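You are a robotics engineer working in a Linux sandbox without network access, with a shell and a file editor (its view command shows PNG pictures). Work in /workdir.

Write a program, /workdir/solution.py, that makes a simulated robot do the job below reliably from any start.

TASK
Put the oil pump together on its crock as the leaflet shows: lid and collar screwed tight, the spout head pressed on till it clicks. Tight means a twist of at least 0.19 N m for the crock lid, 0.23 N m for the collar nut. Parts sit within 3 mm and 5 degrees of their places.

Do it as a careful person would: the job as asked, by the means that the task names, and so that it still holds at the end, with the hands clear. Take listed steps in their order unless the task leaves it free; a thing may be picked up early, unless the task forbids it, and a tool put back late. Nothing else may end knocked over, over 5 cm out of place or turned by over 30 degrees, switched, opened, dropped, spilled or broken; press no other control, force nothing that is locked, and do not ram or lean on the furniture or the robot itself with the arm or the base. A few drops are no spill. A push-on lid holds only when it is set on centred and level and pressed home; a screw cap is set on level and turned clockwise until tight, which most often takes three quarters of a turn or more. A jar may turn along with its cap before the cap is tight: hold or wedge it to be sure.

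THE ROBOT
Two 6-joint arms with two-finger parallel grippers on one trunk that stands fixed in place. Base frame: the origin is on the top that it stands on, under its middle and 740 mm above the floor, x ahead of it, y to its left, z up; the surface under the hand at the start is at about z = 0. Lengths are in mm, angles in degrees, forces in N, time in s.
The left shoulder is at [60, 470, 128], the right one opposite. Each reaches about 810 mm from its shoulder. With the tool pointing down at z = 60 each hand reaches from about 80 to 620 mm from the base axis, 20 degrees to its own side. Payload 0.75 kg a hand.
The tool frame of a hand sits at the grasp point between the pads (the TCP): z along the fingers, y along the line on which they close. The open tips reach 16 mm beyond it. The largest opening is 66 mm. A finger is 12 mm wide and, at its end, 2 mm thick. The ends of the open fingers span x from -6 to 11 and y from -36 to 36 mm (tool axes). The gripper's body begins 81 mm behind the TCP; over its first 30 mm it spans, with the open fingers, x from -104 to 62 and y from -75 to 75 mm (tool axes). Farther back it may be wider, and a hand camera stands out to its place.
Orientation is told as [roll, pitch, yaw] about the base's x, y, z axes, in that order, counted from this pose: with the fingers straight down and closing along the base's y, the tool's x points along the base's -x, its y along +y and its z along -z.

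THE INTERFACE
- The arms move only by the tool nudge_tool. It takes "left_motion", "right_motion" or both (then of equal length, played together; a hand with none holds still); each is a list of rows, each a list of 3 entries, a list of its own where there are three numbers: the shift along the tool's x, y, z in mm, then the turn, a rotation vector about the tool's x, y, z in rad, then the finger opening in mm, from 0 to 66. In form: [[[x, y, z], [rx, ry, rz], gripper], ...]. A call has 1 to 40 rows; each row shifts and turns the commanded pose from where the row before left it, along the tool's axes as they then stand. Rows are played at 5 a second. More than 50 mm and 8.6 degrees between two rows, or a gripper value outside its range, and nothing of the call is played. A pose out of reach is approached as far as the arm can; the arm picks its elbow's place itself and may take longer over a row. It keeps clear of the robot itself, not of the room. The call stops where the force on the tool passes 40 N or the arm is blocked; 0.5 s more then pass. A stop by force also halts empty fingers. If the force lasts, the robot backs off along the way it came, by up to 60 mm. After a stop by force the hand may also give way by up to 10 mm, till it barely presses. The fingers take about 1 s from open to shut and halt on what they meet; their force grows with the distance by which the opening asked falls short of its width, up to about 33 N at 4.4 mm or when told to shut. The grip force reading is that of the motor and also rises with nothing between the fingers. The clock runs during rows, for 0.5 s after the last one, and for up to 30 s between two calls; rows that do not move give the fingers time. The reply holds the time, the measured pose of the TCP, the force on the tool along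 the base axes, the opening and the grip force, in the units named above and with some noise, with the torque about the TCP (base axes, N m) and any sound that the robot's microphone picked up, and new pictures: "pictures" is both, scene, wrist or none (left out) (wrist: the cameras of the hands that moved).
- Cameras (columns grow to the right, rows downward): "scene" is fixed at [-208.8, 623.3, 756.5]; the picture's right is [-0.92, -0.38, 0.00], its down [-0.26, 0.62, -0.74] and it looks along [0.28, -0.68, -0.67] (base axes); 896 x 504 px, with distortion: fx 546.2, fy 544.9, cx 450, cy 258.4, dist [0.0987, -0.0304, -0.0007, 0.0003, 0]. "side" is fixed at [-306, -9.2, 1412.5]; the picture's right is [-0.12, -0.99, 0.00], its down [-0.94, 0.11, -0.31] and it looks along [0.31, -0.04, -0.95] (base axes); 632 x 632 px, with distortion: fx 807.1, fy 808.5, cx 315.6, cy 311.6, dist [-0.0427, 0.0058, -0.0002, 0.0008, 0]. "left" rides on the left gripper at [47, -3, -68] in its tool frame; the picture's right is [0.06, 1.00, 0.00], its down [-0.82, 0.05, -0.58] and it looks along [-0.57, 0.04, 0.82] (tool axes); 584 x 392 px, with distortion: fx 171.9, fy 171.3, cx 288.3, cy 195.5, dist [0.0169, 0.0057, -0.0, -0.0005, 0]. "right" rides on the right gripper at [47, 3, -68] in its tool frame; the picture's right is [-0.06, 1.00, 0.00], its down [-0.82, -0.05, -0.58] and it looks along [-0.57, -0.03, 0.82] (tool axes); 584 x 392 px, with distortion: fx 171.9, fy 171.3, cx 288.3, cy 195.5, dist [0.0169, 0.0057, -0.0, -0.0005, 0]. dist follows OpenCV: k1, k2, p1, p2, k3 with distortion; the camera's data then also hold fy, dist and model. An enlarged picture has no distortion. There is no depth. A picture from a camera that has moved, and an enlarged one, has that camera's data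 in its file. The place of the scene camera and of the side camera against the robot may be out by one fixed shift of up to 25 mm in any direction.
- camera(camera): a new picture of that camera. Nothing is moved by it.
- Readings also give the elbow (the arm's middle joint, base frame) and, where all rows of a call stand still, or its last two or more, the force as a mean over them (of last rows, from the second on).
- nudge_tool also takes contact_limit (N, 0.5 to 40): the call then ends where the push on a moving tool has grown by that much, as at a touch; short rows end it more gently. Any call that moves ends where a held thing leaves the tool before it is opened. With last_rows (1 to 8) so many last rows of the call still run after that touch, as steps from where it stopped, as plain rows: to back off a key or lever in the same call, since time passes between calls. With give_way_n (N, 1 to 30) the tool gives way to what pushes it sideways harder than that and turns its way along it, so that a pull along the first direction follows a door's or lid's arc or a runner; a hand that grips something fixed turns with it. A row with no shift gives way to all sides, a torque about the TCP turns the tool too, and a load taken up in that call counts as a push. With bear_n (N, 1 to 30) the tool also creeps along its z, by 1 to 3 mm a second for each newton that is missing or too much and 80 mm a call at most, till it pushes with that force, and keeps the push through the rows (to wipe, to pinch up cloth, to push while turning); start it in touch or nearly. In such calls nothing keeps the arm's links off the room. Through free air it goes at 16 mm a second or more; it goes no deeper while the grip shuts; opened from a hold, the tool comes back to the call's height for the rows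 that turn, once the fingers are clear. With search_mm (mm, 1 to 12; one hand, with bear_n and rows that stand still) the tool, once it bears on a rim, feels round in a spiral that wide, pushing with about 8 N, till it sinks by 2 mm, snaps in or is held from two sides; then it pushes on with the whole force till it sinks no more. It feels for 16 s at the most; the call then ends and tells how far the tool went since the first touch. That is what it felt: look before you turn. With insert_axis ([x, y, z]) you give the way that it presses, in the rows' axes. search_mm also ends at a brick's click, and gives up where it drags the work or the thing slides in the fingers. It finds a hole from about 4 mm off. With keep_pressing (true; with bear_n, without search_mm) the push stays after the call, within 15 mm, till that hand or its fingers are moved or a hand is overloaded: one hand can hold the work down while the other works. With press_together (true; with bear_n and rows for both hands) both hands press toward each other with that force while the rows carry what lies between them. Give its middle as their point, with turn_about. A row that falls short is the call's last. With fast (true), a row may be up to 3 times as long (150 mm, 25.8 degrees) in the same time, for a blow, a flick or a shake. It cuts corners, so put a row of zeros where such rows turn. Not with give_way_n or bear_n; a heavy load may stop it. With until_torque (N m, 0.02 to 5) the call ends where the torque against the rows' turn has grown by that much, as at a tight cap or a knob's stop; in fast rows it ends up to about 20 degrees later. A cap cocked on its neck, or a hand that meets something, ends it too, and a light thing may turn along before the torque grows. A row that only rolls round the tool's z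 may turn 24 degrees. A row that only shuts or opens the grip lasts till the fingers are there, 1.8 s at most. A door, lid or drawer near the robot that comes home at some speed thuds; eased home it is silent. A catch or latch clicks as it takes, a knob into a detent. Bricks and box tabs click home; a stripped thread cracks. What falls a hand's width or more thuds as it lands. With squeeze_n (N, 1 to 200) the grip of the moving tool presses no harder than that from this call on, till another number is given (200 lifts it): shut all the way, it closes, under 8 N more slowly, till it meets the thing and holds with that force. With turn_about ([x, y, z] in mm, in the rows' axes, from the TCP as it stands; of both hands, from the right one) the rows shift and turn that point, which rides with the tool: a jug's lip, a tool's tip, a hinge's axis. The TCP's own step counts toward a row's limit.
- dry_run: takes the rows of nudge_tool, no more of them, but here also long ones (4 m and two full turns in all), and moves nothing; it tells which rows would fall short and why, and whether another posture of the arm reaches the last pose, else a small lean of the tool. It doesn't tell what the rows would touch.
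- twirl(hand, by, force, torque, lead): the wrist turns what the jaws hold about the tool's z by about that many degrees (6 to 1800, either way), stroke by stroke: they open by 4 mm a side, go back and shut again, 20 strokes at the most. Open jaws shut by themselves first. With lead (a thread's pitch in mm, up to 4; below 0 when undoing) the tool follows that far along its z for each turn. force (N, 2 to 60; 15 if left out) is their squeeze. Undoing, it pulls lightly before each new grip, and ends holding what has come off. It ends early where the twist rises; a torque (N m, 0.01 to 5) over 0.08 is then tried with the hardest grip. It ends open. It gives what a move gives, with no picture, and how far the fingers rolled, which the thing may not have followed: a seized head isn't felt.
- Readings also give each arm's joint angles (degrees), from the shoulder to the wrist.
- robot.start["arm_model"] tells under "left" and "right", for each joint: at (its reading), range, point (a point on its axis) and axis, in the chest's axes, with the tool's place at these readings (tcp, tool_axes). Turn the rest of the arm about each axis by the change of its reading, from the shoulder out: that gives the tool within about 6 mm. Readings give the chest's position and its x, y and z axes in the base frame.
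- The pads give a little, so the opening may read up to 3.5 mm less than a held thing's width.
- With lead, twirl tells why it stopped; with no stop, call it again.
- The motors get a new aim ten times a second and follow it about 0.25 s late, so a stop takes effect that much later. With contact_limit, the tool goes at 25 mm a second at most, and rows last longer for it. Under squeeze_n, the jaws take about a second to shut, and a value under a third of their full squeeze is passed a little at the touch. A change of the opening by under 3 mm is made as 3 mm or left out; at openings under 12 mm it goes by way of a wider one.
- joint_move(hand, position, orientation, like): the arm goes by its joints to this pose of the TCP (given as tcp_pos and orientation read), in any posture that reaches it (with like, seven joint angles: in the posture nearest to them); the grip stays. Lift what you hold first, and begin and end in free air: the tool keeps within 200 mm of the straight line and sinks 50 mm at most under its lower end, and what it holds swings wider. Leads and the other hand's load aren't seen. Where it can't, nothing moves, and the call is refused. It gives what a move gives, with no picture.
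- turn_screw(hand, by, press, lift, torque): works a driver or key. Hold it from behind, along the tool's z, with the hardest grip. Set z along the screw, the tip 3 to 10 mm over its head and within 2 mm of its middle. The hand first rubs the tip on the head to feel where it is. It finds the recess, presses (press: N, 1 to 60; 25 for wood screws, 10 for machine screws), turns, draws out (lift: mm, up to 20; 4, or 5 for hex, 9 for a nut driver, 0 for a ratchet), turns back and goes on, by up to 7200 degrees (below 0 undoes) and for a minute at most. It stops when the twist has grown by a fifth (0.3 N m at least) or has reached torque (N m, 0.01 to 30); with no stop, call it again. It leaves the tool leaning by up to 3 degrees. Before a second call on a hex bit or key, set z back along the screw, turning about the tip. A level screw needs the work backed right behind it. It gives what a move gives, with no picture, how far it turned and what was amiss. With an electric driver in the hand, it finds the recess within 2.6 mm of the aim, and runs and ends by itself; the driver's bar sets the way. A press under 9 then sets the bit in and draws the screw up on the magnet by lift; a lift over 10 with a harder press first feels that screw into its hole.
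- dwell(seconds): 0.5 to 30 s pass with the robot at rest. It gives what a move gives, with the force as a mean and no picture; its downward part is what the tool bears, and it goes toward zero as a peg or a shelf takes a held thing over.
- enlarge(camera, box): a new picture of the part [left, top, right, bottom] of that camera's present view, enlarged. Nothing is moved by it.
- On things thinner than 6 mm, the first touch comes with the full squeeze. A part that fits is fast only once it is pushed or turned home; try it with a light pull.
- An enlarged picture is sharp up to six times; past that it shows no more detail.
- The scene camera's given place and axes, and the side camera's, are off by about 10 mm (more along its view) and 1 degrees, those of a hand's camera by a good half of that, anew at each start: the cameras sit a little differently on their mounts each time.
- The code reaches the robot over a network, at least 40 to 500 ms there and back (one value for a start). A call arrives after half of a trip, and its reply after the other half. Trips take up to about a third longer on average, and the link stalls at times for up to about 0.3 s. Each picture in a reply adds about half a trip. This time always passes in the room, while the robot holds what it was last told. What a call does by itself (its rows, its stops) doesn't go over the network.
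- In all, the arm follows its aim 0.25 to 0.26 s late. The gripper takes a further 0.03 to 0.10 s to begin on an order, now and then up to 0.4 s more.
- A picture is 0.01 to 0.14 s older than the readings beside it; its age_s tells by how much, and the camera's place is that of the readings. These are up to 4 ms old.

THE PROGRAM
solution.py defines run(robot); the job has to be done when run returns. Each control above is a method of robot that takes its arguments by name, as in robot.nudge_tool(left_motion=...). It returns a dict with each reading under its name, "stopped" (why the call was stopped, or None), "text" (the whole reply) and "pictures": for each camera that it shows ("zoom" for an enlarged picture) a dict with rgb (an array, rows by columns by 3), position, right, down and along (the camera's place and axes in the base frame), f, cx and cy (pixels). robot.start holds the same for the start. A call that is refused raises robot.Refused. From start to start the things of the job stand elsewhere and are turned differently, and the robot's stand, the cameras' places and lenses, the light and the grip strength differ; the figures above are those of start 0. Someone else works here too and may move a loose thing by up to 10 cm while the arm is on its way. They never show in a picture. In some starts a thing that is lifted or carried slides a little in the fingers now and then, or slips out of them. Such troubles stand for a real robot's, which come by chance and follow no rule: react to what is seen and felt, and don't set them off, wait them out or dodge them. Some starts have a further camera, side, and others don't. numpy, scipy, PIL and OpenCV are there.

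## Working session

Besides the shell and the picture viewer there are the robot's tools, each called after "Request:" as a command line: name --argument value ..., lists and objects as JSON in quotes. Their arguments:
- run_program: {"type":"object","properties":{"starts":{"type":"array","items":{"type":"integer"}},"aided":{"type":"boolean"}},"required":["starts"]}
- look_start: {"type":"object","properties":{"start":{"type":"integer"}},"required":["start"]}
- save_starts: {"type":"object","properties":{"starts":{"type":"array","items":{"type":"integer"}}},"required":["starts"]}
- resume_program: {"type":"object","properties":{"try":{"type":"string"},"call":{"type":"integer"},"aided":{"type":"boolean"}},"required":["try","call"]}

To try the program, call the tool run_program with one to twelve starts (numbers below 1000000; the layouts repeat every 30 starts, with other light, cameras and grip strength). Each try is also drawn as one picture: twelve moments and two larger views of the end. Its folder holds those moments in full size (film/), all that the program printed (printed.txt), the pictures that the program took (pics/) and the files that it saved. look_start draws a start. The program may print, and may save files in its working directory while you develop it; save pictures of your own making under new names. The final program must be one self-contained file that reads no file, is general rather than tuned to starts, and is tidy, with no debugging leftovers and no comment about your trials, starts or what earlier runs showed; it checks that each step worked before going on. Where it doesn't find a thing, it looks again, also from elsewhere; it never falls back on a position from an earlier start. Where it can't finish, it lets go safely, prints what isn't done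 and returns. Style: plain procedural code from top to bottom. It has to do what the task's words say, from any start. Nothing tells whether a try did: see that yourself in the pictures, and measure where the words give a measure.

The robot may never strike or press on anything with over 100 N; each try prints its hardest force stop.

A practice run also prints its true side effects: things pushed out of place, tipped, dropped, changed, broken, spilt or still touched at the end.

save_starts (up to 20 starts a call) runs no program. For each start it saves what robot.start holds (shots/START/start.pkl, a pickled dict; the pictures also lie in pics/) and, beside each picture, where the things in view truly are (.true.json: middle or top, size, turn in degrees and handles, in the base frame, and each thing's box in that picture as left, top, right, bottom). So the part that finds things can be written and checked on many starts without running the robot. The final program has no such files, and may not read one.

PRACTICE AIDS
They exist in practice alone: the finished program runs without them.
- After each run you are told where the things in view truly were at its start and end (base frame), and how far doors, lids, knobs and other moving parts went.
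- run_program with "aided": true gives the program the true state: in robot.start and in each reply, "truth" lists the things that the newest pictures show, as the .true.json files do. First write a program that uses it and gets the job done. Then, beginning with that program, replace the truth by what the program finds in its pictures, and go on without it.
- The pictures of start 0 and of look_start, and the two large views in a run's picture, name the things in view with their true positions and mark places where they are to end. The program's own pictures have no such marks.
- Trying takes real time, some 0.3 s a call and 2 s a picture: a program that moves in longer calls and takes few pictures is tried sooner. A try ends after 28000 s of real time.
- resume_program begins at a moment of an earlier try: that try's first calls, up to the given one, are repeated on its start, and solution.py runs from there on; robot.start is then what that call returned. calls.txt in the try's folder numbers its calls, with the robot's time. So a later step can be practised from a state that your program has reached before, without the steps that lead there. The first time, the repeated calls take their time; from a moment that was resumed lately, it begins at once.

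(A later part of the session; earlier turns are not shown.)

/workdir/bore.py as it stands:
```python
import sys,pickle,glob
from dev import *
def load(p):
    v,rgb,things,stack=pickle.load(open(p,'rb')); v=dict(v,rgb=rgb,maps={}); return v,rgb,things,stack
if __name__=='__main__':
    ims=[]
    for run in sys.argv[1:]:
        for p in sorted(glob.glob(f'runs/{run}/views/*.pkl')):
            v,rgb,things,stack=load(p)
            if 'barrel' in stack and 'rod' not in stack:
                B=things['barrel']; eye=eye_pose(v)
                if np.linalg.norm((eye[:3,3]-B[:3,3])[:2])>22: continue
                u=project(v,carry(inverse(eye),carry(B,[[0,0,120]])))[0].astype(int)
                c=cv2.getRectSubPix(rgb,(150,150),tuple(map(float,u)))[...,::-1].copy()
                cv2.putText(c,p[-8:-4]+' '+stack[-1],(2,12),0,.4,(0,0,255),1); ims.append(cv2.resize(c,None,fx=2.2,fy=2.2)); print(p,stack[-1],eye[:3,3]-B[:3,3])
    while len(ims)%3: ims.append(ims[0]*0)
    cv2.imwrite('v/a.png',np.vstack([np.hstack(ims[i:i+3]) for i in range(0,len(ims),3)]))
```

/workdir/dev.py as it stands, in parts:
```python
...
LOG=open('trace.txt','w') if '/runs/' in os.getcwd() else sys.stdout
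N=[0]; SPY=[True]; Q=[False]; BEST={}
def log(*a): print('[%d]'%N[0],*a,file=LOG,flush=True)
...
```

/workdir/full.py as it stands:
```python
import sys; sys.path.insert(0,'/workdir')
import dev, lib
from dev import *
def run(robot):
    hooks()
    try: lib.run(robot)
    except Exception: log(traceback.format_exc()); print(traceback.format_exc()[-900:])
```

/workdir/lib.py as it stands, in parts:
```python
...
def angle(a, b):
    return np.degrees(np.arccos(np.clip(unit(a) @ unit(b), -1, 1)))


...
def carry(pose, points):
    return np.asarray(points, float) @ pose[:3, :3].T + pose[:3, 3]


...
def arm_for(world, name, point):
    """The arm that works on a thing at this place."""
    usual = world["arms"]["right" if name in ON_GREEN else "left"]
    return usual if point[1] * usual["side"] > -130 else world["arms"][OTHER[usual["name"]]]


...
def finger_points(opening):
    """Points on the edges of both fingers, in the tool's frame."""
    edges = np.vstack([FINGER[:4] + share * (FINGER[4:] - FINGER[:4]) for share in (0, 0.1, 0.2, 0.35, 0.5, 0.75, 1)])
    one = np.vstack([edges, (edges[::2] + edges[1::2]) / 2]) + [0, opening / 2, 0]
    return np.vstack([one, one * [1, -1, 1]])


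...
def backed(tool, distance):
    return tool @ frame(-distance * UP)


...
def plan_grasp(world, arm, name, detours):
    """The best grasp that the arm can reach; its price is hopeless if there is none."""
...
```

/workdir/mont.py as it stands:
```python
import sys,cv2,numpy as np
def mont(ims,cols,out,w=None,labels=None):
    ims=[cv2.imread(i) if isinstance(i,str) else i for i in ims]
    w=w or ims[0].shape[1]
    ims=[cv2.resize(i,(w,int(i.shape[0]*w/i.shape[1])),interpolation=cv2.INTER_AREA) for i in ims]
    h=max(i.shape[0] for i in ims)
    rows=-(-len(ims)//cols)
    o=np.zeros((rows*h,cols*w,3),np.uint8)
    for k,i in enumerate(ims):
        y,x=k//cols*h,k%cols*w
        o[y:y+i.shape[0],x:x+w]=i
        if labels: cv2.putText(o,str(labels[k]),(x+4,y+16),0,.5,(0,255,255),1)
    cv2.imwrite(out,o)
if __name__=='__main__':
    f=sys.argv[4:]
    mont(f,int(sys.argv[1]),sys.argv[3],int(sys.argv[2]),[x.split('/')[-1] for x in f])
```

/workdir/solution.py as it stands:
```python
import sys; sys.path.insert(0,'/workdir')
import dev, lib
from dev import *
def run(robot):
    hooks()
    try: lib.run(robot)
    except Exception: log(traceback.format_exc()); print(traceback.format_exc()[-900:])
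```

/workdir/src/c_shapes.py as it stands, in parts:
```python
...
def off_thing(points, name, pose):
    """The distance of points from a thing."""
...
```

```bash
cd /workdir && cat > t23.py <<'EOF'
from bore import *
import glob
lib.can_reach=lambda *a:True
for f in sys.argv[1:]:
    w,T,scene,n=pickle.load(open(f,'rb')); name=f.split('_')[-2]; w['tried']=[]; w.setdefault('clicked',False)
    if name not in w['things']: continue
    arm=arm_for(w,name,w['last seen'][name]); s=f[5:-4]
    for a in (arm,w['arms'][OTHER[arm['name']]]):
        o=plan_grasp(w,a,name,0)
        if 'tool' not in o: s+=' | NONE'; continue
        gb=min(off_thing(carry(backed(o['tool'],b),BODY),k,p).min() for k,p in w['things'].items() for b in (0,55))
        gf=min(off_thing(carry(backed(o['tool'],b),finger_points(o['opening'])),k,p).min() for k,p in w['things'].items() for b in (0,25))
        s+=' | %s %.1f %s lean %.0f tilt %.0f h%s gaps %.1f %.1f'%(a['name'],o['price'],o['route'],angle(o['held'][:3,2],-UP),angle(o['tool'][:3,2],-UP),o['height'],gb,gf)
        if o['price']<35: break
    print(s,flush=True)
EOF
(python t23.py $(ls runs/033_start*/w_*.pkl) > v/p1.txt &  python t23.py $(ls runs/034_start*/w_*.pkl) > v/p2.txt; wait); cat v/p1.txt v/p2.txt | awk '$4>7 || /NONE/'
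```

```text
033_start0/w_ball_211 | right 10.1 straight lean 0 tilt 0 h9 gaps 20.3 2.9
033_start0/w_barrel_145 | right 7.6 straight lean 0 tilt 0 h116 gaps 76.1 12.0
033_start0/w_collar_369 | left 9.3 straight lean 0 tilt 12 h13 gaps 72.2 5.9
033_start0/w_collar_391 | left 8.5 straight lean 0 tilt 12 h13 gaps 72.2 7.9
033_start0/w_lid_34 | left 11.8 straight lean 0 tilt 1 h28.5 gaps 59.1 5.5
033_start0/w_spout_541 | left 10.3 straight lean 12 tilt 12 h24.5 gaps 72.5 11.0
033_start10/w_ball_223 | right 9.6 straight lean 0 tilt 0 h9 gaps 40.6 12.0
033_start10/w_barrel_152 | right 7.4 straight lean 0 tilt 0 h116 gaps 76.1 12.0
033_start10/w_collar_386 | left 10.4 straight lean 0 tilt 13 h13 gaps 19.3 6.9
033_start10/w_lid_34 | left 11.8 straight lean 0 tilt 0 h28.5 gaps 68.9 5.5
033_start10/w_spout_504 | left 10.7 straight lean 12 tilt 12 h24.5 gaps 69.6 11.0
033_start11/w_ball_226 | right 9.4 straight lean 0 tilt 0 h9 gaps 43.3 3.0
033_start11/w_barrel_158 | right 7.8 straight lean 0 tilt 0 h116 gaps 76.1 12.0
033_start11/w_collar_387 | left 7.8 straight lean 0 tilt 1 h13 gaps 66.4 5.6
033_start11/w_lid_34 | left 11.8 straight lean 0 tilt 0 h28.5 gaps 56.8 5.5
033_start11/w_spout_557 | left 9.8 straight lean 0 tilt 0 h24.5 gaps 69.4 10.8
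033_start12/w_ball_225 | right 9.4 straight lean 0 tilt 0 h9 gaps 39.5 3.0
033_start12/w_barrel_154 | right 16.5 straight lean 60 tilt 25 h116 gaps 66.7 12.1
033_start12/w_barrel_223 | right 7.6 straight lean 0 tilt 0 h116 gaps 76.1 12.0
033_start12/w_collar_391 | left 7.8 straight lean 0 tilt 1 h13 gaps 69.1 5.2
033_start12/w_lid_34 | left 11.8 straight lean 0 tilt 1 h28.5 gaps 32.6 5.5
033_start12/w_spout_511 | left 9.7 straight lean 0 tilt 0 h24.5 gaps 69.4 10.8
033_start14/w_ball_222 | right 9.4 straight lean 0 tilt 0 h9 gaps 27.5 3.0
033_start14/w_barrel_153 | right 7.5 straight lean 0 tilt 0 h116 gaps 76.1 12.0
033_start14/w_lid_34 | left 11.8 straight lean 0 tilt 0 h28.5 gaps 27.8 5.5
033_start14/w_rod_707 | NONE | left 62.3 straight lean 108 tilt 24 h60 gaps 10.3 6.1
033_start14/w_rod_773 | right 20.9 straight lean 84 tilt 6 h82 gaps 67.9 4.4
033_start14/w_spring_269 | right 18.2 straight lean 72 tilt 18 h44 gaps 41.2 9.3
033_start18/w_ball_232 | right 9.2 straight lean 0 tilt 0 h9 gaps 53.0 9.2
033_start18/w_barrel_161 | right 7.5 straight lean 0 tilt 0 h116 gaps 76.1 12.0
033_start18/w_collar_394 | left 7.2 straight lean 0 tilt 1 h13 gaps 72.2 5.6
033_start18/w_lid_34 | left 18.5 straight lean 12 tilt 12 h28.5 gaps 69.5 5.1
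033_start18/w_spout_516 | left 9.8 straight lean 0 tilt 1 h24.5 gaps 65.7 11.0
033_start2/w_ball_268 | right 9.5 straight lean 0 tilt 0 h9 gaps 33.5 2.9
033_start2/w_barrel_198 | right 7.3 straight lean 0 tilt 0 h116 gaps 76.1 12.0
033_start2/w_collar_427 | left 17.7 straight lean 0 tilt 15 h14 gaps 9.1 7.0
033_start2/w_collar_453 | left 8.1 straight lean 0 tilt 12 h13 gaps 72.2 6.3
033_start2/w_lid_34 | left 12.7 straight lean 0 tilt 17 h28.5 gaps 46.2 5.5
033_start2/w_spout_586 | left 10.4 straight lean 12 tilt 12 h24.5 gaps 71.7 11.0
033_start9/w_ball_216 | right 9.7 straight lean 0 tilt 0 h9 gaps 21.9 5.9
033_start9/w_barrel_147 | right 7.4 straight lean 0 tilt 0 h116 gaps 76.1 12.0
033_start9/w_collar_380 | left 7.1 straight lean 0 tilt 1 h13 gaps 43.3 5.7
033_start9/w_lid_34 | left 11.8 straight lean 0 tilt 0 h28.5 gaps 70.8 5.5
033_start9/w_spout_509 | left 11.5 straight lean 0 tilt 26 h24.5 gaps 70.4 11.0
033_start9/w_spring_261 | right 18.8 straight lean 60 tilt 30 h44 gaps 79.3 12.0
033_start9/w_spring_269 | right 14.2 straight lean 36 tilt 37 h44 gaps 26.2 8.2
034_start13/w_ball_231 | right 9.5 straight lean 0 tilt 0 h9 gaps 23.8 2.9
034_start13/w_barrel_166 | right 7.7 straight lean 0 tilt 0 h116 gaps 76.1 12.0
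034_start13/w_collar_394 | left 9.2 straight lean 0 tilt 12 h13 gaps 18.8 7.0
034_start13/w_lid_34 | left 11.8 straight lean 0 tilt 0 h28.5 gaps 61.9 5.5
034_start13/w_spout_553 | left 12.2 straight lean 12 tilt 12 h24.5 gaps 72.5 11.0
034_start14/w_ball_255 | right 9.4 straight lean 0 tilt 0 h9 gaps 26.9 3.0
034_start14/w_barrel_189 | right 7.5 straight lean 0 tilt 0 h116 gaps 76.1 12.0
034_start14/w_collar_408 | left 7.7 straight lean 0 tilt 1 h13 gaps 54.4 5.0
034_start14/w_lid_34 | left 11.8 straight lean 0 tilt 0 h28.5 gaps 27.8 5.5
034_start14/w_lid_61 | left 11.8 straight lean 0 tilt 1 h28.5 gaps 70.8 5.5
034_start14/w_spout_587 | left 10.1 straight lean 0 tilt 0 h24.5 gaps 69.4 10.8
034_start14/w_spring_303 | right 18.2 straight lean 72 tilt 18 h44 gaps 41.2 9.2
034_start15/w_ball_228 | right 9.2 straight lean 0 tilt 0 h9 gaps 50.8 3.1
034_start15/w_barrel_158 | right 7.4 straight lean 0 tilt 0 h116 gaps 66.1 12.0
034_start15/w_collar_394 | left 8.9 straight lean 0 tilt 14 h13 gaps 60.0 6.7
034_start15/w_lid_34 | left 11.8 straight lean 0 tilt 1 h28.5 gaps 49.8 5.5
034_start15/w_spout_542 | left 22.4 straight lean 60 tilt 26 h24.5 gaps 68.8 6.4
034_start17/w_ball_222 | right 9.3 straight lean 0 tilt 0 h9 gaps 59.5 3.0
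034_start17/w_barrel_158 | right 16.6 straight lean 60 tilt 28 h116 gaps 66.7 12.1
034_start17/w_collar_382 | left 8.1 straight lean 0 tilt 1 h13 gaps 22.4 5.1
034_start17/w_lid_34 | left 11.8 straight lean 0 tilt 1 h28.5 gaps 52.9 5.5
034_start17/w_spout_520 | left 9.6 straight lean 0 tilt 0 h24.5 gaps 56.9 10.8
034_start17/w_spring_266 | right 19.7 straight lean 72 tilt 18 h44 gaps 15.3 11.2
034_start19/w_ball_263 | right 9.2 straight lean 0 tilt 0 h9 gaps 22.8 3.1
034_start19/w_barrel_190 | right 7.6 straight lean 0 tilt 0 h116 gaps 76.1 12.0
034_start19/w_collar_431 | left 7.9 straight lean 0 tilt 1 h13 gaps 39.7 4.8
034_start19/w_lid_34 | left 11.8 straight lean 0 tilt 1 h28.5 gaps 70.8 5.5
034_start19/w_lid_44 | left 11.8 straight lean 0 tilt 0 h28.5 gaps 70.6 5.5
034_start19/w_spout_563 | left 10.0 straight lean 0 tilt 1 h24.5 gaps 69.4 10.8
034_start35/w_ball_226 | right 9.3 straight lean 0 tilt 0 h9 gaps 39.0 8.8
034_start35/w_barrel_156 | right 7.1 straight lean 0 tilt 0 h116 gaps 76.1 12.0
034_start35/w_lid_34 | left 11.7 straight lean 0 tilt 1 h28.5 gaps 70.8 5.5
034_start36/w_ball_263 | right 11.2 straight lean 0 tilt 0 h9 gaps 21.6 7.6
034_start36/w_barrel_172 | right 24.0 straight lean 60 tilt 31 h94 gaps 56.7 8.9
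034_start36/w_collar_446 | left 9.5 straight lean 0 tilt 1 h13 gaps 72.2 5.2
034_start36/w_collar_473 | left 8.1 straight lean 0 tilt 5 h13 gaps 72.2 7.9
034_start36/w_lid_34 | left 13.5 straight lean 0 tilt 9 h28.5 gaps 19.3 5.5
034_start36/w_spout_620 | left 10.3 straight lean 12 tilt 12 h24.5 gaps 69.6 9.4
034_start36/w_spring_324 | right 20.3 straight lean 72 tilt 18 h44 gaps 44.5 5.2
034_start4/w_ball_225 | right 9.9 straight lean 0 tilt 0 h9 gaps 17.7 2.9
034_start4/w_barrel_155 | right 7.4 straight lean 0 tilt 0 h116 gaps 76.1 12.0
034_start4/w_collar_391 | left 7.4 straight lean 0 tilt 0 h13 gaps 20.9 5.4
034_start4/w_lid_34 | left 11.8 straight lean 0 tilt 1 h28.5 gaps 39.8 5.5
034_start4/w_spout_537 | left 10.5 straight lean 12 tilt 12 h24.5 gaps 70.4 11.0
034_start4/w_spring_275 | right 18.5 straight lean 60 tilt 30 h44 gaps 78.9 12.0
034_start4/w_spring_282 | right 16.1 straight lean 60 tilt 16 h44 gaps 38.9 6.7
034_start5/w_ball_239 | right 9.5 straight lean 0 tilt 0 h9 gaps 38.7 8.8
034_start5/w_lid_34 | left 11.7 straight lean 0 tilt 1 h28.5 gaps 70.8 5.5
034_start5/w_spring_347 | right 8.6 straight lean 0 tilt 0 h44 gaps 83.5 4.4
034_start5/w_spring_370 | right 77.4 straight lean 0 tilt 0 h46 gaps 2.1 2.7 | left 11.2 straight lean 12 tilt 12 h44 gaps 14.0 12.0
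034_start5/w_spring_384 | right 83.3 straight lean 0 tilt 0 h46 gaps 2.1 2.5 | left 11.2 straight lean 12 tilt 12 h44 gaps 14.0 12.0
034_start5/w_spring_397 | right 83.1 straight lean 0 tilt 0 h46 gaps 2.1 2.4 | left 11.2 straight lean 12 tilt 12 h44 gaps 14.0 12.0
034_start5/w_spring_411 | right 78.3 straight lean 0 tilt 0 h46 gaps 2.3 2.5 | left 11.2 straight lean 12 tilt 12 h44 gaps 14.0 12.0
034_start6/w_ball_245 | right 11.4 straight lean 0 tilt 0 h9 gaps 20.3 7.4
034_start6/w_barrel_158 | right 23.6 straight lean 60 tilt 31 h94 gaps 56.7 8.9
034_start6/w_collar_405 | left 9.2 straight lean 0 tilt 0 h13 gaps 72.2 5.1
034_start6/w_lid_34 | left 13.5 straight lean 0 tilt 9 h28.5 gaps 18.7 5.5
034_start6/w_spout_534 | left 10.4 straight lean 12 tilt 12 h24.5 gaps 70.4 10.6
034_start6/w_spring_297 | right 20.5 straight lean 72 tilt 18 h44 gaps 44.7 4.6
```

```bash
cd /workdir && sed -i 's/SPY=\[True\]/SPY=[False]/' dev.py && cp full.py solution.py
```

```text
(no output)
```

Request:
run_program --starts '[5,35,65,44,34,39,47,66,42,45]' --aided true

```text
start 5: the program ran to its end; ended at 807 s after 578 calls; force stops 0; side effects: none; picture: runs/035_start5/film.png
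truly, at the start (base frame, mm): pump barrel middle [27.0, -328.0, 68.0], turned 167.0 degrees; valve ball middle [15.0, -154.0, 9.0], turned 102.0 degrees; pump spring middle [237.0, -151.0, 26.0], turned 72.0 degrees; piston rod middle [79.0, -298.0, 56.0], turned -92.0 degrees; crock lid middle [177.0, 220.0, 31.0], turned -90.0 degrees; collar nut middle [218.0, 107.0, 17.0], turned 53.0 degrees; spout head middle [6.0, 273.0, 25.0], turned -113.0 degrees; oil pump leaflet middle [378.0, 11.0, 133.0], turned -90.0 degrees; stoneware crock middle [137.0, -20.0, 54.0], turned -90.0 degrees; green drying board middle [130.0, -260.0, 15.0], turned -92.0 degrees; blue drying board middle [117.0, 220.0, 4.0], turned -90.0 degrees
truly, at the end (base frame, mm): pump barrel middle [138.0, -21.0, 88.0], turned -155.0 degrees; valve ball middle [138.0, -21.0, 40.0], turned 61.0 degrees; pump spring middle [138.0, -20.0, 78.0], turned 83.0 degrees; piston rod middle [138.0, -21.0, 152.0], turned -91.0 degrees; crock lid middle [137.0, -21.0, 117.0], turned -55.0 degrees; collar nut middle [137.0, -21.0, 142.0], turned -165.0 degrees; spout head middle [108.0, -20.0, 202.0], turned -90.0 degrees; green drying board middle [130.0, -260.0, 15.0], turned -92.0 degrees; blue drying board middle [117.0, 220.0, 4.0], turned -90.0 degrees; napkin middle [312.0, -571.0, 16.0], its own corners [[352.0, -603.0, 1.0], [300.0, -662.0, 16.0], [208.0, -541.0, 1.0], [410.0, -445.0, 1.0]], 34% lying open; stoneware crock middle [137.0, -21.0, 54.0], turned -91.0 degrees; oil pump leaflet middle [378.0, 11.0, 133.0], turned -90.0 degrees
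The pump is put together.

start 35: the program ran to its end; ended at 851 s after 562 calls; force stops 0; side effects: none; picture: runs/035_start35/film.png
truly, at the start (base frame, mm): pump barrel middle [27.0, -328.0, 68.0], turned 167.0 degrees; valve ball middle [15.0, -154.0, 9.0], turned 102.0 degrees; pump spring middle [237.0, -151.0, 26.0], turned 72.0 degrees; piston rod middle [79.0, -298.0, 56.0], turned -92.0 degrees; crock lid middle [177.0, 220.0, 31.0], turned -90.0 degrees; collar nut middle [218.0, 107.0, 17.0], turned 53.0 degrees; spout head middle [5.0, 273.0, 25.0], turned -113.0 degrees; oil pump leaflet middle [378.0, 11.0, 133.0], turned -90.0 degrees; stoneware crock middle [137.0, -20.0, 54.0], turned -90.0 degrees; green drying board middle [130.0, -260.0, 15.0], turned -92.0 degrees; blue drying board middle [117.0, 220.0, 4.0], turned -90.0 degrees
truly, at the end (base frame, mm): pump barrel middle [137.0, -20.0, 88.0], turned -133.0 degrees; valve ball middle [15.0, -154.0, 9.0], turned 102.0 degrees; pump spring middle [237.0, -151.0, 26.0], turned 72.0 degrees; piston rod middle [79.0, -298.0, 56.0], turned -92.0 degrees; crock lid middle [137.0, -20.0, 117.0], turned -42.0 degrees; collar nut middle [218.0, 107.0, 17.0], turned 53.0 degrees; spout head middle [5.0, 273.0, 25.0], turned -113.0 degrees; green drying board middle [130.0, -260.0, 15.0], turned -92.0 degrees; blue drying board middle [117.0, 220.0, 4.0], turned -90.0 degrees; napkin middle [312.0, -571.0, 16.0], its own corners [[353.0, -603.0, 1.0], [301.0, -662.0, 16.0], [208.0, -541.0, 1.0], [410.0, -445.0, 1.0]], 34% lying open; stoneware crock middle [137.0, -20.0, 54.0], turned -91.0 degrees; oil pump leaflet middle [378.0, 11.0, 133.0], turned -90.0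 degrees
Mishap: the barrel did not stay where it was put.
Mishap: the barrel is nowhere to be seen.
Mishap: the barrel is nowhere to be seen.
Mishap: the barrel is nowhere to be seen.
Mishap: the barrel is nowhere to be seen.
Mishap: the barrel is nowhere to be seen.
Not done: barrel, ball, spring, rod, collar, spout.

start 65: the program ran to its end; ended at 919 s after 594 calls; force stops 0; side effects: none; picture: runs/035_start65/film.png
truly, at the start (base frame, mm): pump barrel middle [27.0, -328.0, 68.0], turned 167.0 degrees; valve ball middle [15.0, -154.0, 9.0], turned 102.0 degrees; pump spring middle [237.0, -151.0, 26.0], turned 72.0 degrees; piston rod middle [79.0, -298.0, 56.0], turned -92.0 degrees; crock lid middle [177.0, 220.0, 31.0], turned -90.0 degrees; collar nut middle [218.0, 107.0, 17.0], turned 53.0 degrees; spout head middle [6.0, 273.0, 25.0], turned -113.0 degrees; oil pump leaflet middle [378.0, 11.0, 133.0], turned -90.0 degrees; stoneware crock middle [137.0, -20.0, 54.0], turned -90.0 degrees; green drying board middle [130.0, -260.0, 15.0], turned -92.0 degrees; blue drying board middle [117.0, 220.0, 4.0], turned -90.0 degrees
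truly, at the end (base frame, mm): pump barrel middle [138.0, -21.0, 88.0], turned -157.0 degrees; valve ball middle [138.0, -21.0, 40.0], turned 44.0 degrees; pump spring middle [138.0, -22.0, 78.0], turned 83.0 degrees; piston rod middle [138.0, -21.0, 152.0], turned -97.0 degrees; crock lid middle [137.0, -21.0, 117.0], turned -162.0 degrees; collar nut middle [137.0, -21.0, 142.0], turned -178.0 degrees; spout head middle [108.0, -20.0, 201.0], turned -91.0 degrees; green drying board middle [130.0, -260.0, 15.0], turned -92.0 degrees; blue drying board middle [117.0, 220.0, 4.0], turned -90.0 degrees; napkin middle [312.0, -571.0, 16.0], its own corners [[352.0, -603.0, 1.0], [300.0, -662.0, 16.0], [208.0, -541.0, 1.0], [410.0, -445.0, 1.0]], 34% lying open; stoneware crock middle [137.0, -21.0, 54.0], turned -91.0 degrees; oil pump leaflet middle [378.0, 11.0, 133.0], turned -90.0 degrees
The pump is put together.

start 44: the program ran to its end; ended at 956 s after 636 calls; force stops 0; side effects: none; picture: runs/035_start44/film.png
truly, at the start (base frame, mm): pump barrel middle [273.0, -375.0, 60.0], turned 162.0 degrees; valve ball middle [78.0, -164.0, 17.0], turned -100.0 degrees; pump spring middle [324.0, -202.0, 12.0], turned -95.0 degrees; piston rod middle [117.0, -290.0, 56.0], turned -90.0 degrees; crock lid middle [178.0, 126.0, 31.0], turned 6.0 degrees; collar nut middle [41.0, 167.0, 19.0], turned -179.0 degrees; spout head middle [57.0, 284.0, 25.0], turned 106.0 degrees; oil pump leaflet middle [445.0, -79.0, 133.0], turned -85.0 degrees; stoneware crock middle [187.0, -20.0, 54.0], turned -90.0 degrees; green drying board middle [167.0, -250.0, 15.0], turned -90.0 degrees; blue drying board middle [145.0, 203.0, 4.0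], turned -97.0 degrees; napkin middle [362.0, -571.0, 16.0], its own corners [[402.0, -603.0, 1.0], [350.0, -662.0, 16.0], [258.0, -541.0, 1.0], [460.0, -445.0, 1.0]], 34% lying open
truly, at the end (base frame, mm): pump barrel middle [189.0, -23.0, 88.0], turned -55.0 degrees; valve ball middle [189.0, -23.0, 40.0], turned -167.0 degrees; pump spring middle [190.0, -22.0, 78.0], turned 5.0 degrees; piston rod middle [189.0, -23.0, 152.0], turned -157.0 degrees; crock lid middle [188.0, -23.0, 117.0], turned -68.0 degrees; collar nut middle [188.0, -23.0, 142.0], turned 129.0 degrees; spout head middle [159.0, -22.0, 202.0], turned -91.0 degrees; green drying board middle [167.0, -250.0, 15.0], turned -90.0 degrees; blue drying board middle [145.0, 203.0, 4.0], turned -97.0 degrees; oil pump leaflet middle [445.0, -79.0, 133.0], turned -85.0 degrees; stoneware crock middle [188.0, -23.0, 54.0], turned -95.0 degrees; napkin middle [362.0, -571.0, 16.0], its own corners [[402.0, -603.0, 1.0], [350.0, -662.0, 16.0], [258.0, -541.0, 1.0], [460.0, -445.0, 1.0]], 34% lying open
Mishap: the spring is no longer where it was.
The collar caught on its way in; aiming again.
The pump is put together.

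start 34: the program ran to its end; ended at 1081 s after 623 calls; force stops 0; side effects: none; picture: runs/035_start34/film.png
truly, at the start (base frame, mm): pump barrel middle [221.0, -374.0, 60.0], turned -91.0 degrees; valve ball middle [156.0, -167.0, 17.0], turned 74.0 degrees; pump spring middle [13.0, -139.0, 12.0], turned -99.0 degrees; piston rod middle [105.0, -264.0, 56.0], turned -93.0 degrees; crock lid middle [242.0, 137.0, 31.0], turned 15.0 degrees; collar nut middle [112.0, 138.0, 19.0], turned 173.0 degrees; spout head middle [153.0, 302.0, 25.0], turned 80.0 degrees; oil pump leaflet middle [443.0, -5.0, 133.0], turned -95.0 degrees; stoneware crock middle [187.0, -20.0, 54.0], turned -90.0 degrees; green drying board middle [157.0, -227.0, 15.0], turned -93.0 degrees; blue drying board middle [171.0, 229.0, 4.0], turned -93.0 degrees
truly, at the end (base frame, mm): pump barrel middle [189.0, -22.0, 88.0], turned -152.0 degrees; valve ball middle [189.0, -22.0, 40.0], turned 150.0 degrees; pump spring middle [189.0, -22.0, 78.0], turned -1.0 degrees; piston rod middle [189.0, -23.0, 152.0], turned -157.0 degrees; crock lid middle [189.0, -22.0, 117.0], turned -69.0 degrees; collar nut middle [189.0, -22.0, 142.0], turned 78.0 degrees; spout head middle [159.0, -23.0, 202.0], turned -90.0 degrees; blue drying board middle [171.0, 229.0, 4.0], turned -93.0 degrees; green drying board middle [157.0, -228.0, 15.0], turned -93.0 degrees; napkin middle [362.0, -571.0, 16.0], its own corners [[402.0, -603.0, 1.0], [350.0, -662.0, 16.0], [258.0, -541.0, 1.0], [460.0, -445.0, 1.0]], 34% lying open; stoneware crock middle [189.0, -22.0, 54.0], turned -92.0 degrees; oil pump leaflet middle [443.0, -5.0, 133.0], turned -95.0 degrees
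Mishap: the collar is no longer where it was.
Mishap: the collar is no longer where it was.
Mishap: the collar is no longer where it was.
Mishap: the collar is no longer where it was.
Mishap: the left hand did not get where it was sent (None).
The pump is put together.

start 39: the program ran to its end; ended at 930 s after 580 calls; force stops 0; side effects: none; picture: runs/035_start39/film.png
truly, at the start (base frame, mm): pump barrel middle [255.0, -213.0, 68.0], turned 39.0 degrees; valve ball middle [145.0, -172.0, 17.0], turned -61.0 degrees; pump spring middle [16.0, -203.0, 11.0], turned 98.0 degrees; piston rod middle [137.0, -302.0, 56.0], turned -77.0 degrees; crock lid middle [224.0, 198.0, 31.0], turned 125.0 degrees; collar nut middle [108.0, 164.0, 19.0], turned 77.0 degrees; spout head middle [18.0, 287.0, 17.0], turned -26.0 degrees; oil pump leaflet middle [443.0, -24.0, 133.0], turned -92.0 degrees; stoneware crock middle [187.0, -20.0, 54.0], turned -90.0 degrees; blue drying board middle [167.0, 220.0, 4.0], turned -90.0 degrees; green drying board middle [177.0, -252.0, 15.0], turned -77.0 degrees
truly, at the end (base frame, mm): pump barrel middle [192.0, -22.0, 88.0], turned 139.0 degrees; valve ball middle [192.0, -22.0, 40.0], turned -117.0 degrees; pump spring middle [191.0, -23.0, 78.0], turned 108.0 degrees; piston rod middle [192.0, -23.0, 152.0], turned -29.0 degrees; crock lid middle [192.0, -23.0, 117.0], turned 175.0 degrees; collar nut middle [192.0, -23.0, 142.0], turned -24.0 degrees; spout head middle [162.0, -22.0, 202.0], turned -91.0 degrees; green drying board middle [177.0, -252.0, 15.0], turned -77.0 degrees; blue drying board middle [167.0, 220.0, 4.0], turned -90.0 degrees; stoneware crock middle [192.0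, -23.0, 54.0], turned -95.0 degrees; napkin middle [362.0, -571.0, 16.0], its own corners [[402.0, -603.0, 1.0], [350.0, -662.0, 16.0], [258.0, -541.0, 1.0], [460.0, -445.0, 1.0]], 34% lying open; oil pump leaflet middle [443.0, -24.0, 133.0], turned -92.0 degrees
The pump is put together.

start 47: the program ran to its end; ended at 873 s after 592 calls; force stops 0; side effects: none; picture: runs/035_start47/film.png
truly, at the start (base frame, mm): pump barrel middle [260.0, -430.0, 18.0], turned -1.0 degrees; valve ball middle [60.0, -173.0, 17.0], turned 156.0 degrees; pump spring middle [309.0, -131.0, 11.0], turned 151.0 degrees; piston rod middle [117.0, -290.0, 56.0], turned -90.0 degrees; crock lid middle [254.0, 156.0, 31.0], turned -171.0 degrees; collar nut middle [138.0, 148.0, 19.0], turned 59.0 degrees; spout head middle [224.0, 298.0, 25.0], turned -161.0 degrees; oil pump leaflet middle [434.0, -17.0, 133.0], turned -91.0 degrees; stoneware crock middle [187.0, -20.0, 54.0], turned -90.0 degrees; green drying board middle [167.0, -250.0, 15.0], turned -90.0 degrees; blue drying board middle [167.0, 220.0, 4.0], turned -90.0 degrees
truly, at the end (base frame, mm): pump barrel middle [187.0, -21.0, 88.0], turned 47.0 degrees; valve ball middle [187.0, -21.0, 40.0], turned 131.0 degrees; pump spring middle [187.0, -20.0, 78.0], turned 130.0 degrees; piston rod middle [187.0, -21.0, 152.0], turned -49.0 degrees; crock lid middle [187.0, -21.0, 117.0], turned 108.0 degrees; collar nut middle [187.0, -21.0, 142.0], turned 95.0 degrees; spout head middle [157.0, -21.0, 202.0], turned -90.0 degrees; green drying board middle [168.0, -251.0, 15.0], turned -90.0 degrees; blue drying board middle [167.0, 220.0, 4.0], turned -90.0 degrees; stoneware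 crock middle [187.0, -21.0, 54.0], turned -91.0 degrees; napkin middle [362.0, -571.0, 16.0], its own corners [[402.0, -603.0, 1.0], [350.0, -662.0, 16.0], [257.0, -541.0, 1.0], [460.0, -445.0, 1.0]], 34% lying open; oil pump leaflet middle [434.0, -17.0, 133.0], turned -91.0 degrees
The pump is put together.

start 66: the program ran to its end; ended at 844 s after 571 calls; force stops 0; side effects: none; picture: runs/035_start66/film.png
truly, at the start (base frame, mm): pump barrel middle [-23.0, -339.0, 15.0], turned -84.0 degrees; valve ball middle [136.0, -155.0, 9.0], turned -104.0 degrees; pump spring middle [63.0, -150.0, 11.0], turned 7.0 degrees; piston rod middle [115.0, -307.0, 56.0], turned -84.0 degrees; crock lid middle [175.0, 123.0, 30.0], turned 108.0 degrees; collar nut middle [82.0, 238.0, 19.0], turned -81.0 degrees; spout head middle [228.0, 364.0, 17.0], turned 72.0 degrees; oil pump leaflet middle [436.0, -57.0, 133.0], turned -89.0 degrees; stoneware crock middle [187.0, -20.0, 54.0], turned -90.0 degrees; green drying board middle [161.0, -262.0, 15.0], turned -84.0 degrees; blue drying board middle [125.0, 227.0, 4.0], turned -86.0 degrees
truly, at the end (base frame, mm): pump barrel middle [189.0, -20.0, 88.0], turned -139.0 degrees; valve ball middle [189.0, -20.0, 40.0], turned 33.0 degrees; pump spring middle [188.0, -20.0, 78.0], turned -113.0 degrees; piston rod middle [189.0, -20.0, 152.0], turned -24.0 degrees; crock lid middle [188.0, -20.0, 117.0], turned 35.0 degrees; collar nut middle [188.0, -20.0, 142.0], turned -20.0 degrees; spout head middle [159.0, -20.0, 201.0], turned -90.0 degrees; green drying board middle [160.0, -263.0, 15.0], turned -84.0 degrees; blue drying board middle [125.0, 227.0, 4.0], turned -86.0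 degrees; stoneware crock middle [188.0, -20.0, 54.0], turned -93.0 degrees; napkin middle [362.0, -571.0, 16.0], its own corners [[403.0, -603.0, 1.0], [351.0, -662.0, 16.0], [258.0, -541.0, 1.0], [460.0, -445.0, 1.0]], 34% lying open; oil pump leaflet middle [436.0, -57.0, 133.0], turned -89.0 degrees
The pump is put together.

start 42: the program ran to its end; ended at 830 s after 584 calls; force stops 0; side effects: none; picture: runs/035_start42/film.png
truly, at the start (base frame, mm): pump barrel middle [-17.0, -329.0, 15.0], turned -85.0 degrees; valve ball middle [80.0, -188.0, 17.0], turned 11.0 degrees; pump spring middle [232.0, -205.0, 34.0], turned -90.0 degrees; piston rod middle [117.0, -290.0, 56.0], turned -90.0 degrees; crock lid middle [224.0, 127.0, 31.0], turned 113.0 degrees; collar nut middle [101.0, 199.0, 19.0], turned 105.0 degrees; spout head middle [195.0, 300.0, 25.0], turned 151.0 degrees; oil pump leaflet middle [435.0, 63.0, 133.0], turned -84.0 degrees; stoneware crock middle [187.0, -20.0, 54.0], turned -90.0 degrees; blue drying board middle [167.0, 220.0, 4.0], turned -90.0 degrees; green drying board middle [167.0, -250.0, 15.0], turned -90.0 degrees
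truly, at the end (base frame, mm): pump barrel middle [188.0, -21.0, 88.0], turned 103.0 degrees; valve ball middle [188.0, -21.0, 40.0], turned 66.0 degrees; pump spring middle [189.0, -22.0, 78.0], turned -77.0 degrees; piston rod middle [189.0, -21.0, 152.0], turned -38.0 degrees; crock lid middle [189.0, -22.0, 117.0], turned 164.0 degrees; collar nut middle [189.0, -22.0, 142.0], turned -1.0 degrees; spout head middle [159.0, -21.0, 202.0], turned -91.0 degrees; green drying board middle [167.0, -252.0, 15.0], turned -90.0 degrees; blue drying board middle [167.0, 220.0, 4.0], turned -90.0 degrees; stoneware crock middle [189.0, -22.0, 54.0], turned -94.0 degrees; oil pump leaflet middle [435.0, 63.0, 133.0], turned -84.0 degrees; napkin middle [362.0, -571.0, 16.0], its own corners [[402.0, -603.0, 1.0], [350.0, -662.0, 16.0], [258.0, -541.0, 1.0], [460.0, -445.0, 1.0]], 34% lying open
The pump is put together.

start 45: the program ran to its end; ended at 928 s after 627 calls; force stops 0; side effects: none; picture: runs/035_start45/film.png
truly, at the start (base frame, mm): pump barrel middle [270.0, -368.0, 60.0], turned -165.0 degrees; valve ball middle [74.0, -178.0, 17.0], turned -29.0 degrees; pump spring middle [232.0, -205.0, 34.0], turned -90.0 degrees; piston rod middle [117.0, -290.0, 56.0], turned -90.0 degrees; crock lid middle [214.0, 167.0, 31.0], turned 18.0 degrees; collar nut middle [32.0, 178.0, 17.0], turned -153.0 degrees; spout head middle [2.0, 305.0, 15.0], turned -131.0 degrees; oil pump leaflet middle [439.0, -17.0, 133.0], turned -95.0 degrees; stoneware crock middle [187.0, -20.0, 54.0], turned -90.0 degrees; green drying board middle [167.0, -250.0, 15.0], turned -90.0 degrees; blue drying board middle [169.0, 221.0, 4.0],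 turned -86.0 degrees
truly, at the end (base frame, mm): pump barrel middle [194.0, -23.0, 88.0], turned -50.0 degrees; valve ball middle [194.0, -23.0, 40.0], turned -19.0 degrees; pump spring middle [193.0, -23.0, 78.0], turned -81.0 degrees; piston rod middle [194.0, -23.0, 152.0], turned -60.0 degrees; crock lid middle [194.0, -23.0, 117.0], turned -63.0 degrees; collar nut middle [194.0, -23.0, 142.0], turned -152.0 degrees; spout head middle [164.0, -23.0, 201.0], turned -90.0 degrees; green drying board middle [165.0, -253.0, 15.0], turned -90.0 degrees; blue drying board middle [169.0, 221.0, 4.0], turned -86.0 degrees; stoneware crock middle [194.0, -23.0, 54.0], turned -98.0 degrees; napkin middle [362.0, -571.0, 16.0], its own corners [[402.0, -603.0, 1.0], [350.0, -662.0, 16.0], [258.0, -541.0, 1.0], [460.0, -445.0, 1.0]], 34% lying open; oil pump leaflet middle [439.0, -17.0, 133.0], turned -95.0 degrees
The lid caught on its way in; aiming again.
The pump is put together.
```

```bash
cd /workdir; sed -n '/===== barrel/,$p' runs/035_start35/trace.txt | cut -c1-200 | head -75
```

```text
[155] ===== barrel
[158]   fit crock+lid [-0.   0.  -0.  -2.1 -0.4  0.2] 0.71 at [144.8 -20.5  95.8]
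[160]   fit barrel [0.  0.  0.  0.9 2.7 0. ] 0.87 at [  31.5 -326.8    8.8]
[160]   (fit) barrel [ 0.  -0.  -0.   0.  -0.1  0.5] 0.67
[160]   score barrel 1 0.80 [  31.5 -326.8    8.5] tilt 0 sunk -0.5
[160]   (fit) barrel [ 0.  -0.  -0.   0.9  2.6  0.5] 0.67
[160]   score barrel 1 0.80 [  31.5 -326.8    8.5] tilt 0 sunk -0.5
[161] plan barrel right price 7.1 straight depth 5 lean 0 tilt 0 116 64 [102.2 -39.1 142.9  -0.9  76.3   4.2] 2.1s
[163]   fit barrel [ 0.   0.   0.  -0.4  0.2  0. ] 0.81 at [  31.1 -326.6    8.5]
[163]   (fit) barrel [ 0.   0.  -0.   0.  -0.   0.7] 0.64
[163]   score barrel 1 0.94 [  31.1 -326.6    8.7] tilt 0 sunk -0.7
[163]   (fit) barrel [ 0.   0.  -0.  -0.4  0.2  0.7] 0.63
[163]   score barrel 1 0.93 [  31.1 -326.6    8.7] tilt 0 sunk -0.7
[164]   settle 1 [  2.   -0.4 -17.2] -> [-0.1  0.8  0.   0.3 -0.1 -3.5]
[170]   glide True 170->138 now 136.0 lag [ 1.1 -0.8  1.6 -1.9  1.7 -1.6] lat 1.0 Fz [3, 3, 5, 6, 4, 4]
[173]   glide True 138->130 now 128.8 lag [ 0.1  0.7 -0.9] lat 0.7 Fz [4, 5, 5]
[173]   settle 0 [ 0.2 -0.3  0.9] -> [-0.1  0.2 -0.   0.2 -0.3  0.9]
[174]   grip 0 -> 37.2 19.9
[178]   glide True 128->152 now 150.9 lag [ 1.3  2.  -1.6  1. ] lat 1.7 Fz [-8, -5, -7, -5]
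[180]   settle 1 [ 0.9  1.9 13. ] -> [-0.4  1.4 -0.2  0.9  0.7  1.4]
[181]   fit barrel [-0.1  0.4 -0.  -1.4 -0.  -0.3] 0.56 at [114.3  -8.5 158.3]
[181]   (fit) barrel [ 0.4 -1.   0.2 -6.2 -0.5  7. ] 0.25
[181]   (fit) barrel [-0.   1.6 -0.9 -1.9 -0.6  3.6] 0.26
[181]   fit barrel [-0.1 10.4 -0.1 -1.4 -0.  -0.3] 0.56 at [114.3  -8.5 158.3]
[181]   (fit) barrel [-1.3  1.9  0.5  1.2  1.2 -1.1] 0.21
[181]   (fit) barrel [-0.   1.8  0.5 -6.3  0.6  3.2] 0.32
[181]   fit barrel [-0.1 -9.6  0.  -1.4  0.  -0.2] 0.56 at [114.3  -8.5 158.3]
[181]   (fit) barrel [ 0.6  1.7 -0.5 -2.6 -0.  -0.4] 0.24
[181]   (fit) barrel [-1.1 -1.6  1.2 -1.9 -0.3 -1.4] 0.31
[181]   (fit) barrel [-0.1 -0.9  0.1 -3.   0.   3.4] 0.25
[181]   fit crock+lid [ 0.   0.   0.  -0.1 -1.4 -0.8] 0.69 at [144.7 -21.9  95.1]
[181]   fit lid [-0.  -0.  -0.  -0.  -0.   0.2] 0.59 at [144.7 -21.9  95.2]
[189]   settle 8 [-3.8 33.2 10.2] -> [-0.5  1.1 -0.  -0.4  0.4  1.1]
[190]   fit barrel [ 0.2 -0.   0.1  0.1  0.2 -0.1] 0.56 at [144.2 -21.9 149.4]
[190]   (fit) barrel [-1.8 14.2 -1.7 -2.7  0.1  3.6] 0.37
[190]   (fit) barrel [ 0.4  9.2  0.1 -5.6 -0.3 -1. ] 0.30
[190]   fit barrel [ 0.2 10.   0.2  0.1  0.2 -0.1] 0.56 at [144.2 -21.9 149.4]
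[190]   (fit) barrel [ 0.  11.3  0.2 -5.8  0.3  3.4] 0.29
[190]   (fit) barrel [ 0.   1.3  0.1 -4.6  0.3  3.2] 0.30
[190]   (fit) barrel [-0.7 -4.   0.5  2.2  0.2 -3.3] 0.36
[190]   (fit) barrel [-0.5 -1.9  0.3 -2.6 -0.2  3.3] 0.30
[190]   (fit) barrel [ 0.2  0.9 -0.4 -1.3 -0.1 -0.4] 0.26
[190]   (fit) barrel [ 0.6 -1.2 -1.  -1.6  0.3  2.6] 0.26
[190]   fit lid [ 0.  -0.   0.   0.6 -0.1  0.3] 0.61 at [144.1 -21.7  95.5]
[190]   settle 0 [ 0.  -0.1  0.9] -> [-0.4  0.9 -0.1  0.  -0.1  0.9]
[196]   glide True 149->134 now 134.9 lag [ 0.3  0.6 -0.1 -0.2 -0.2  1.4] lat 1.1 Fz [10, 8, 9, 8, 7, 7]
[215]   glide True 134->43 now 44.3 lag [-1.2  0.1  0.   0.2  0.2 -0.9  0.4 -0.1  0.4  1.4  0.6 -0.6  1.2 -1.8  1.  -0.6  2.5  0.4  1.2] lat 1.2 Fz [7, 6, 6, 6, 6, 5, 5, 4, 4, 4, 4, 4, 4, 3, 3, 3, 4, 
[216]   grip 64 -> 64.2 0.1
[221]   glide True 163->193 now 192.8 lag [ 4.4  1.9  1.1 -0.6  0.1] lat 2.5 Fz [-4, -6, -6, -6, -6]
[223]   fit crock+lid [-0.   0.  -0.   1.3  1.1  0.2] 0.56 at [144.7 -20.4  95.7]
[223]   fit crock+lid+barrel [-0.  -0.  -0.   1.1  1.1  0.7] 0.64 at [145.2 -20.6  29.7]
[223]   (fit) barrel [-0.   0.  -0.   1.2  1.1  0.4] 0.60
[223]   fit barrel [0.6 0.1 0.  0.3 1.6 1.4] 0.49 at [144.8 -22.3  31.1]
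[223]   (fit) barrel [0.7 0.1 0.  0.5 1.8 1.4] 0.49
[223]   (fit) barrel [ 0.7  0.   0.   0.5  1.9 -2.5] 0.49
[223]   (fit) barrel [ 0.9  0.1  0.   0.4  2.2 -2.5] 0.49
[223]   (fit) barrel [-1.4  0.7  0.  -0.5  0.8  5.1] 0.28
[223]   (fit) barrel [-1.2  0.7 -0.  -0.3  1.3  5.4] 0.27
[223]   (fit) barrel [-3.5  1.7 -0.1 -0.9  2.1 15.9] 0.28
[223]   (fit) barrel [-1.6  0.4  0.   0.3  0.4  7.3] 0.20
[223]   on_stack barrel False [ 0.1 -0.  -0.  -0.7 -0.7 14.6]
[223]   truth barrel [137.0, -20.0, 88.0] yaw -133.0 tilt 0 [28.0, 148.0] {}
[223]   EXC Mishap('the barrel did not stay where it was put')
[223]   truth barrel [137.0, -20.0, 88.0] yaw -133.0 tilt 0 [28.0, 148.0] {}
[223]   truth crock [137.0, -20.0, 54.0] yaw -91.0 tilt 0 [0.0, 108.0] {}
[224]   grip 66 -> 64.2 0.1
[225]   lift_off 35 from 223.2 by 39.6
[225] KEPT w_barrel_225
[225] ===== barrel
[227]   fit crock+lid [-0.   0.  -0.   0.7  0.  -0.2] 0.56 at [144.7 -20.1  96. ]
[227]   fit crock+lid+barrel [-0.  -0.  -0.   0.6  0.   0.3] 0.64 at [145.1 -20.3  30. ]
[227]   (fit) barrel [-0.   0.  -0.   0.6 -0.   0.1] 0.60
[227]   fit barrel [ 0.9 -0.1  0.   0.8  2.1  1.4] 0.48 at [144.3 -22.4  31.4]
[227]   (fit) barrel [ 0.7 -0.1  0.   0.8  1.7  1.3] 0.48
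[227]   (fit) barrel [ 0.9 -0.1  0.   0.8  2.  -2.6] 0.48
```

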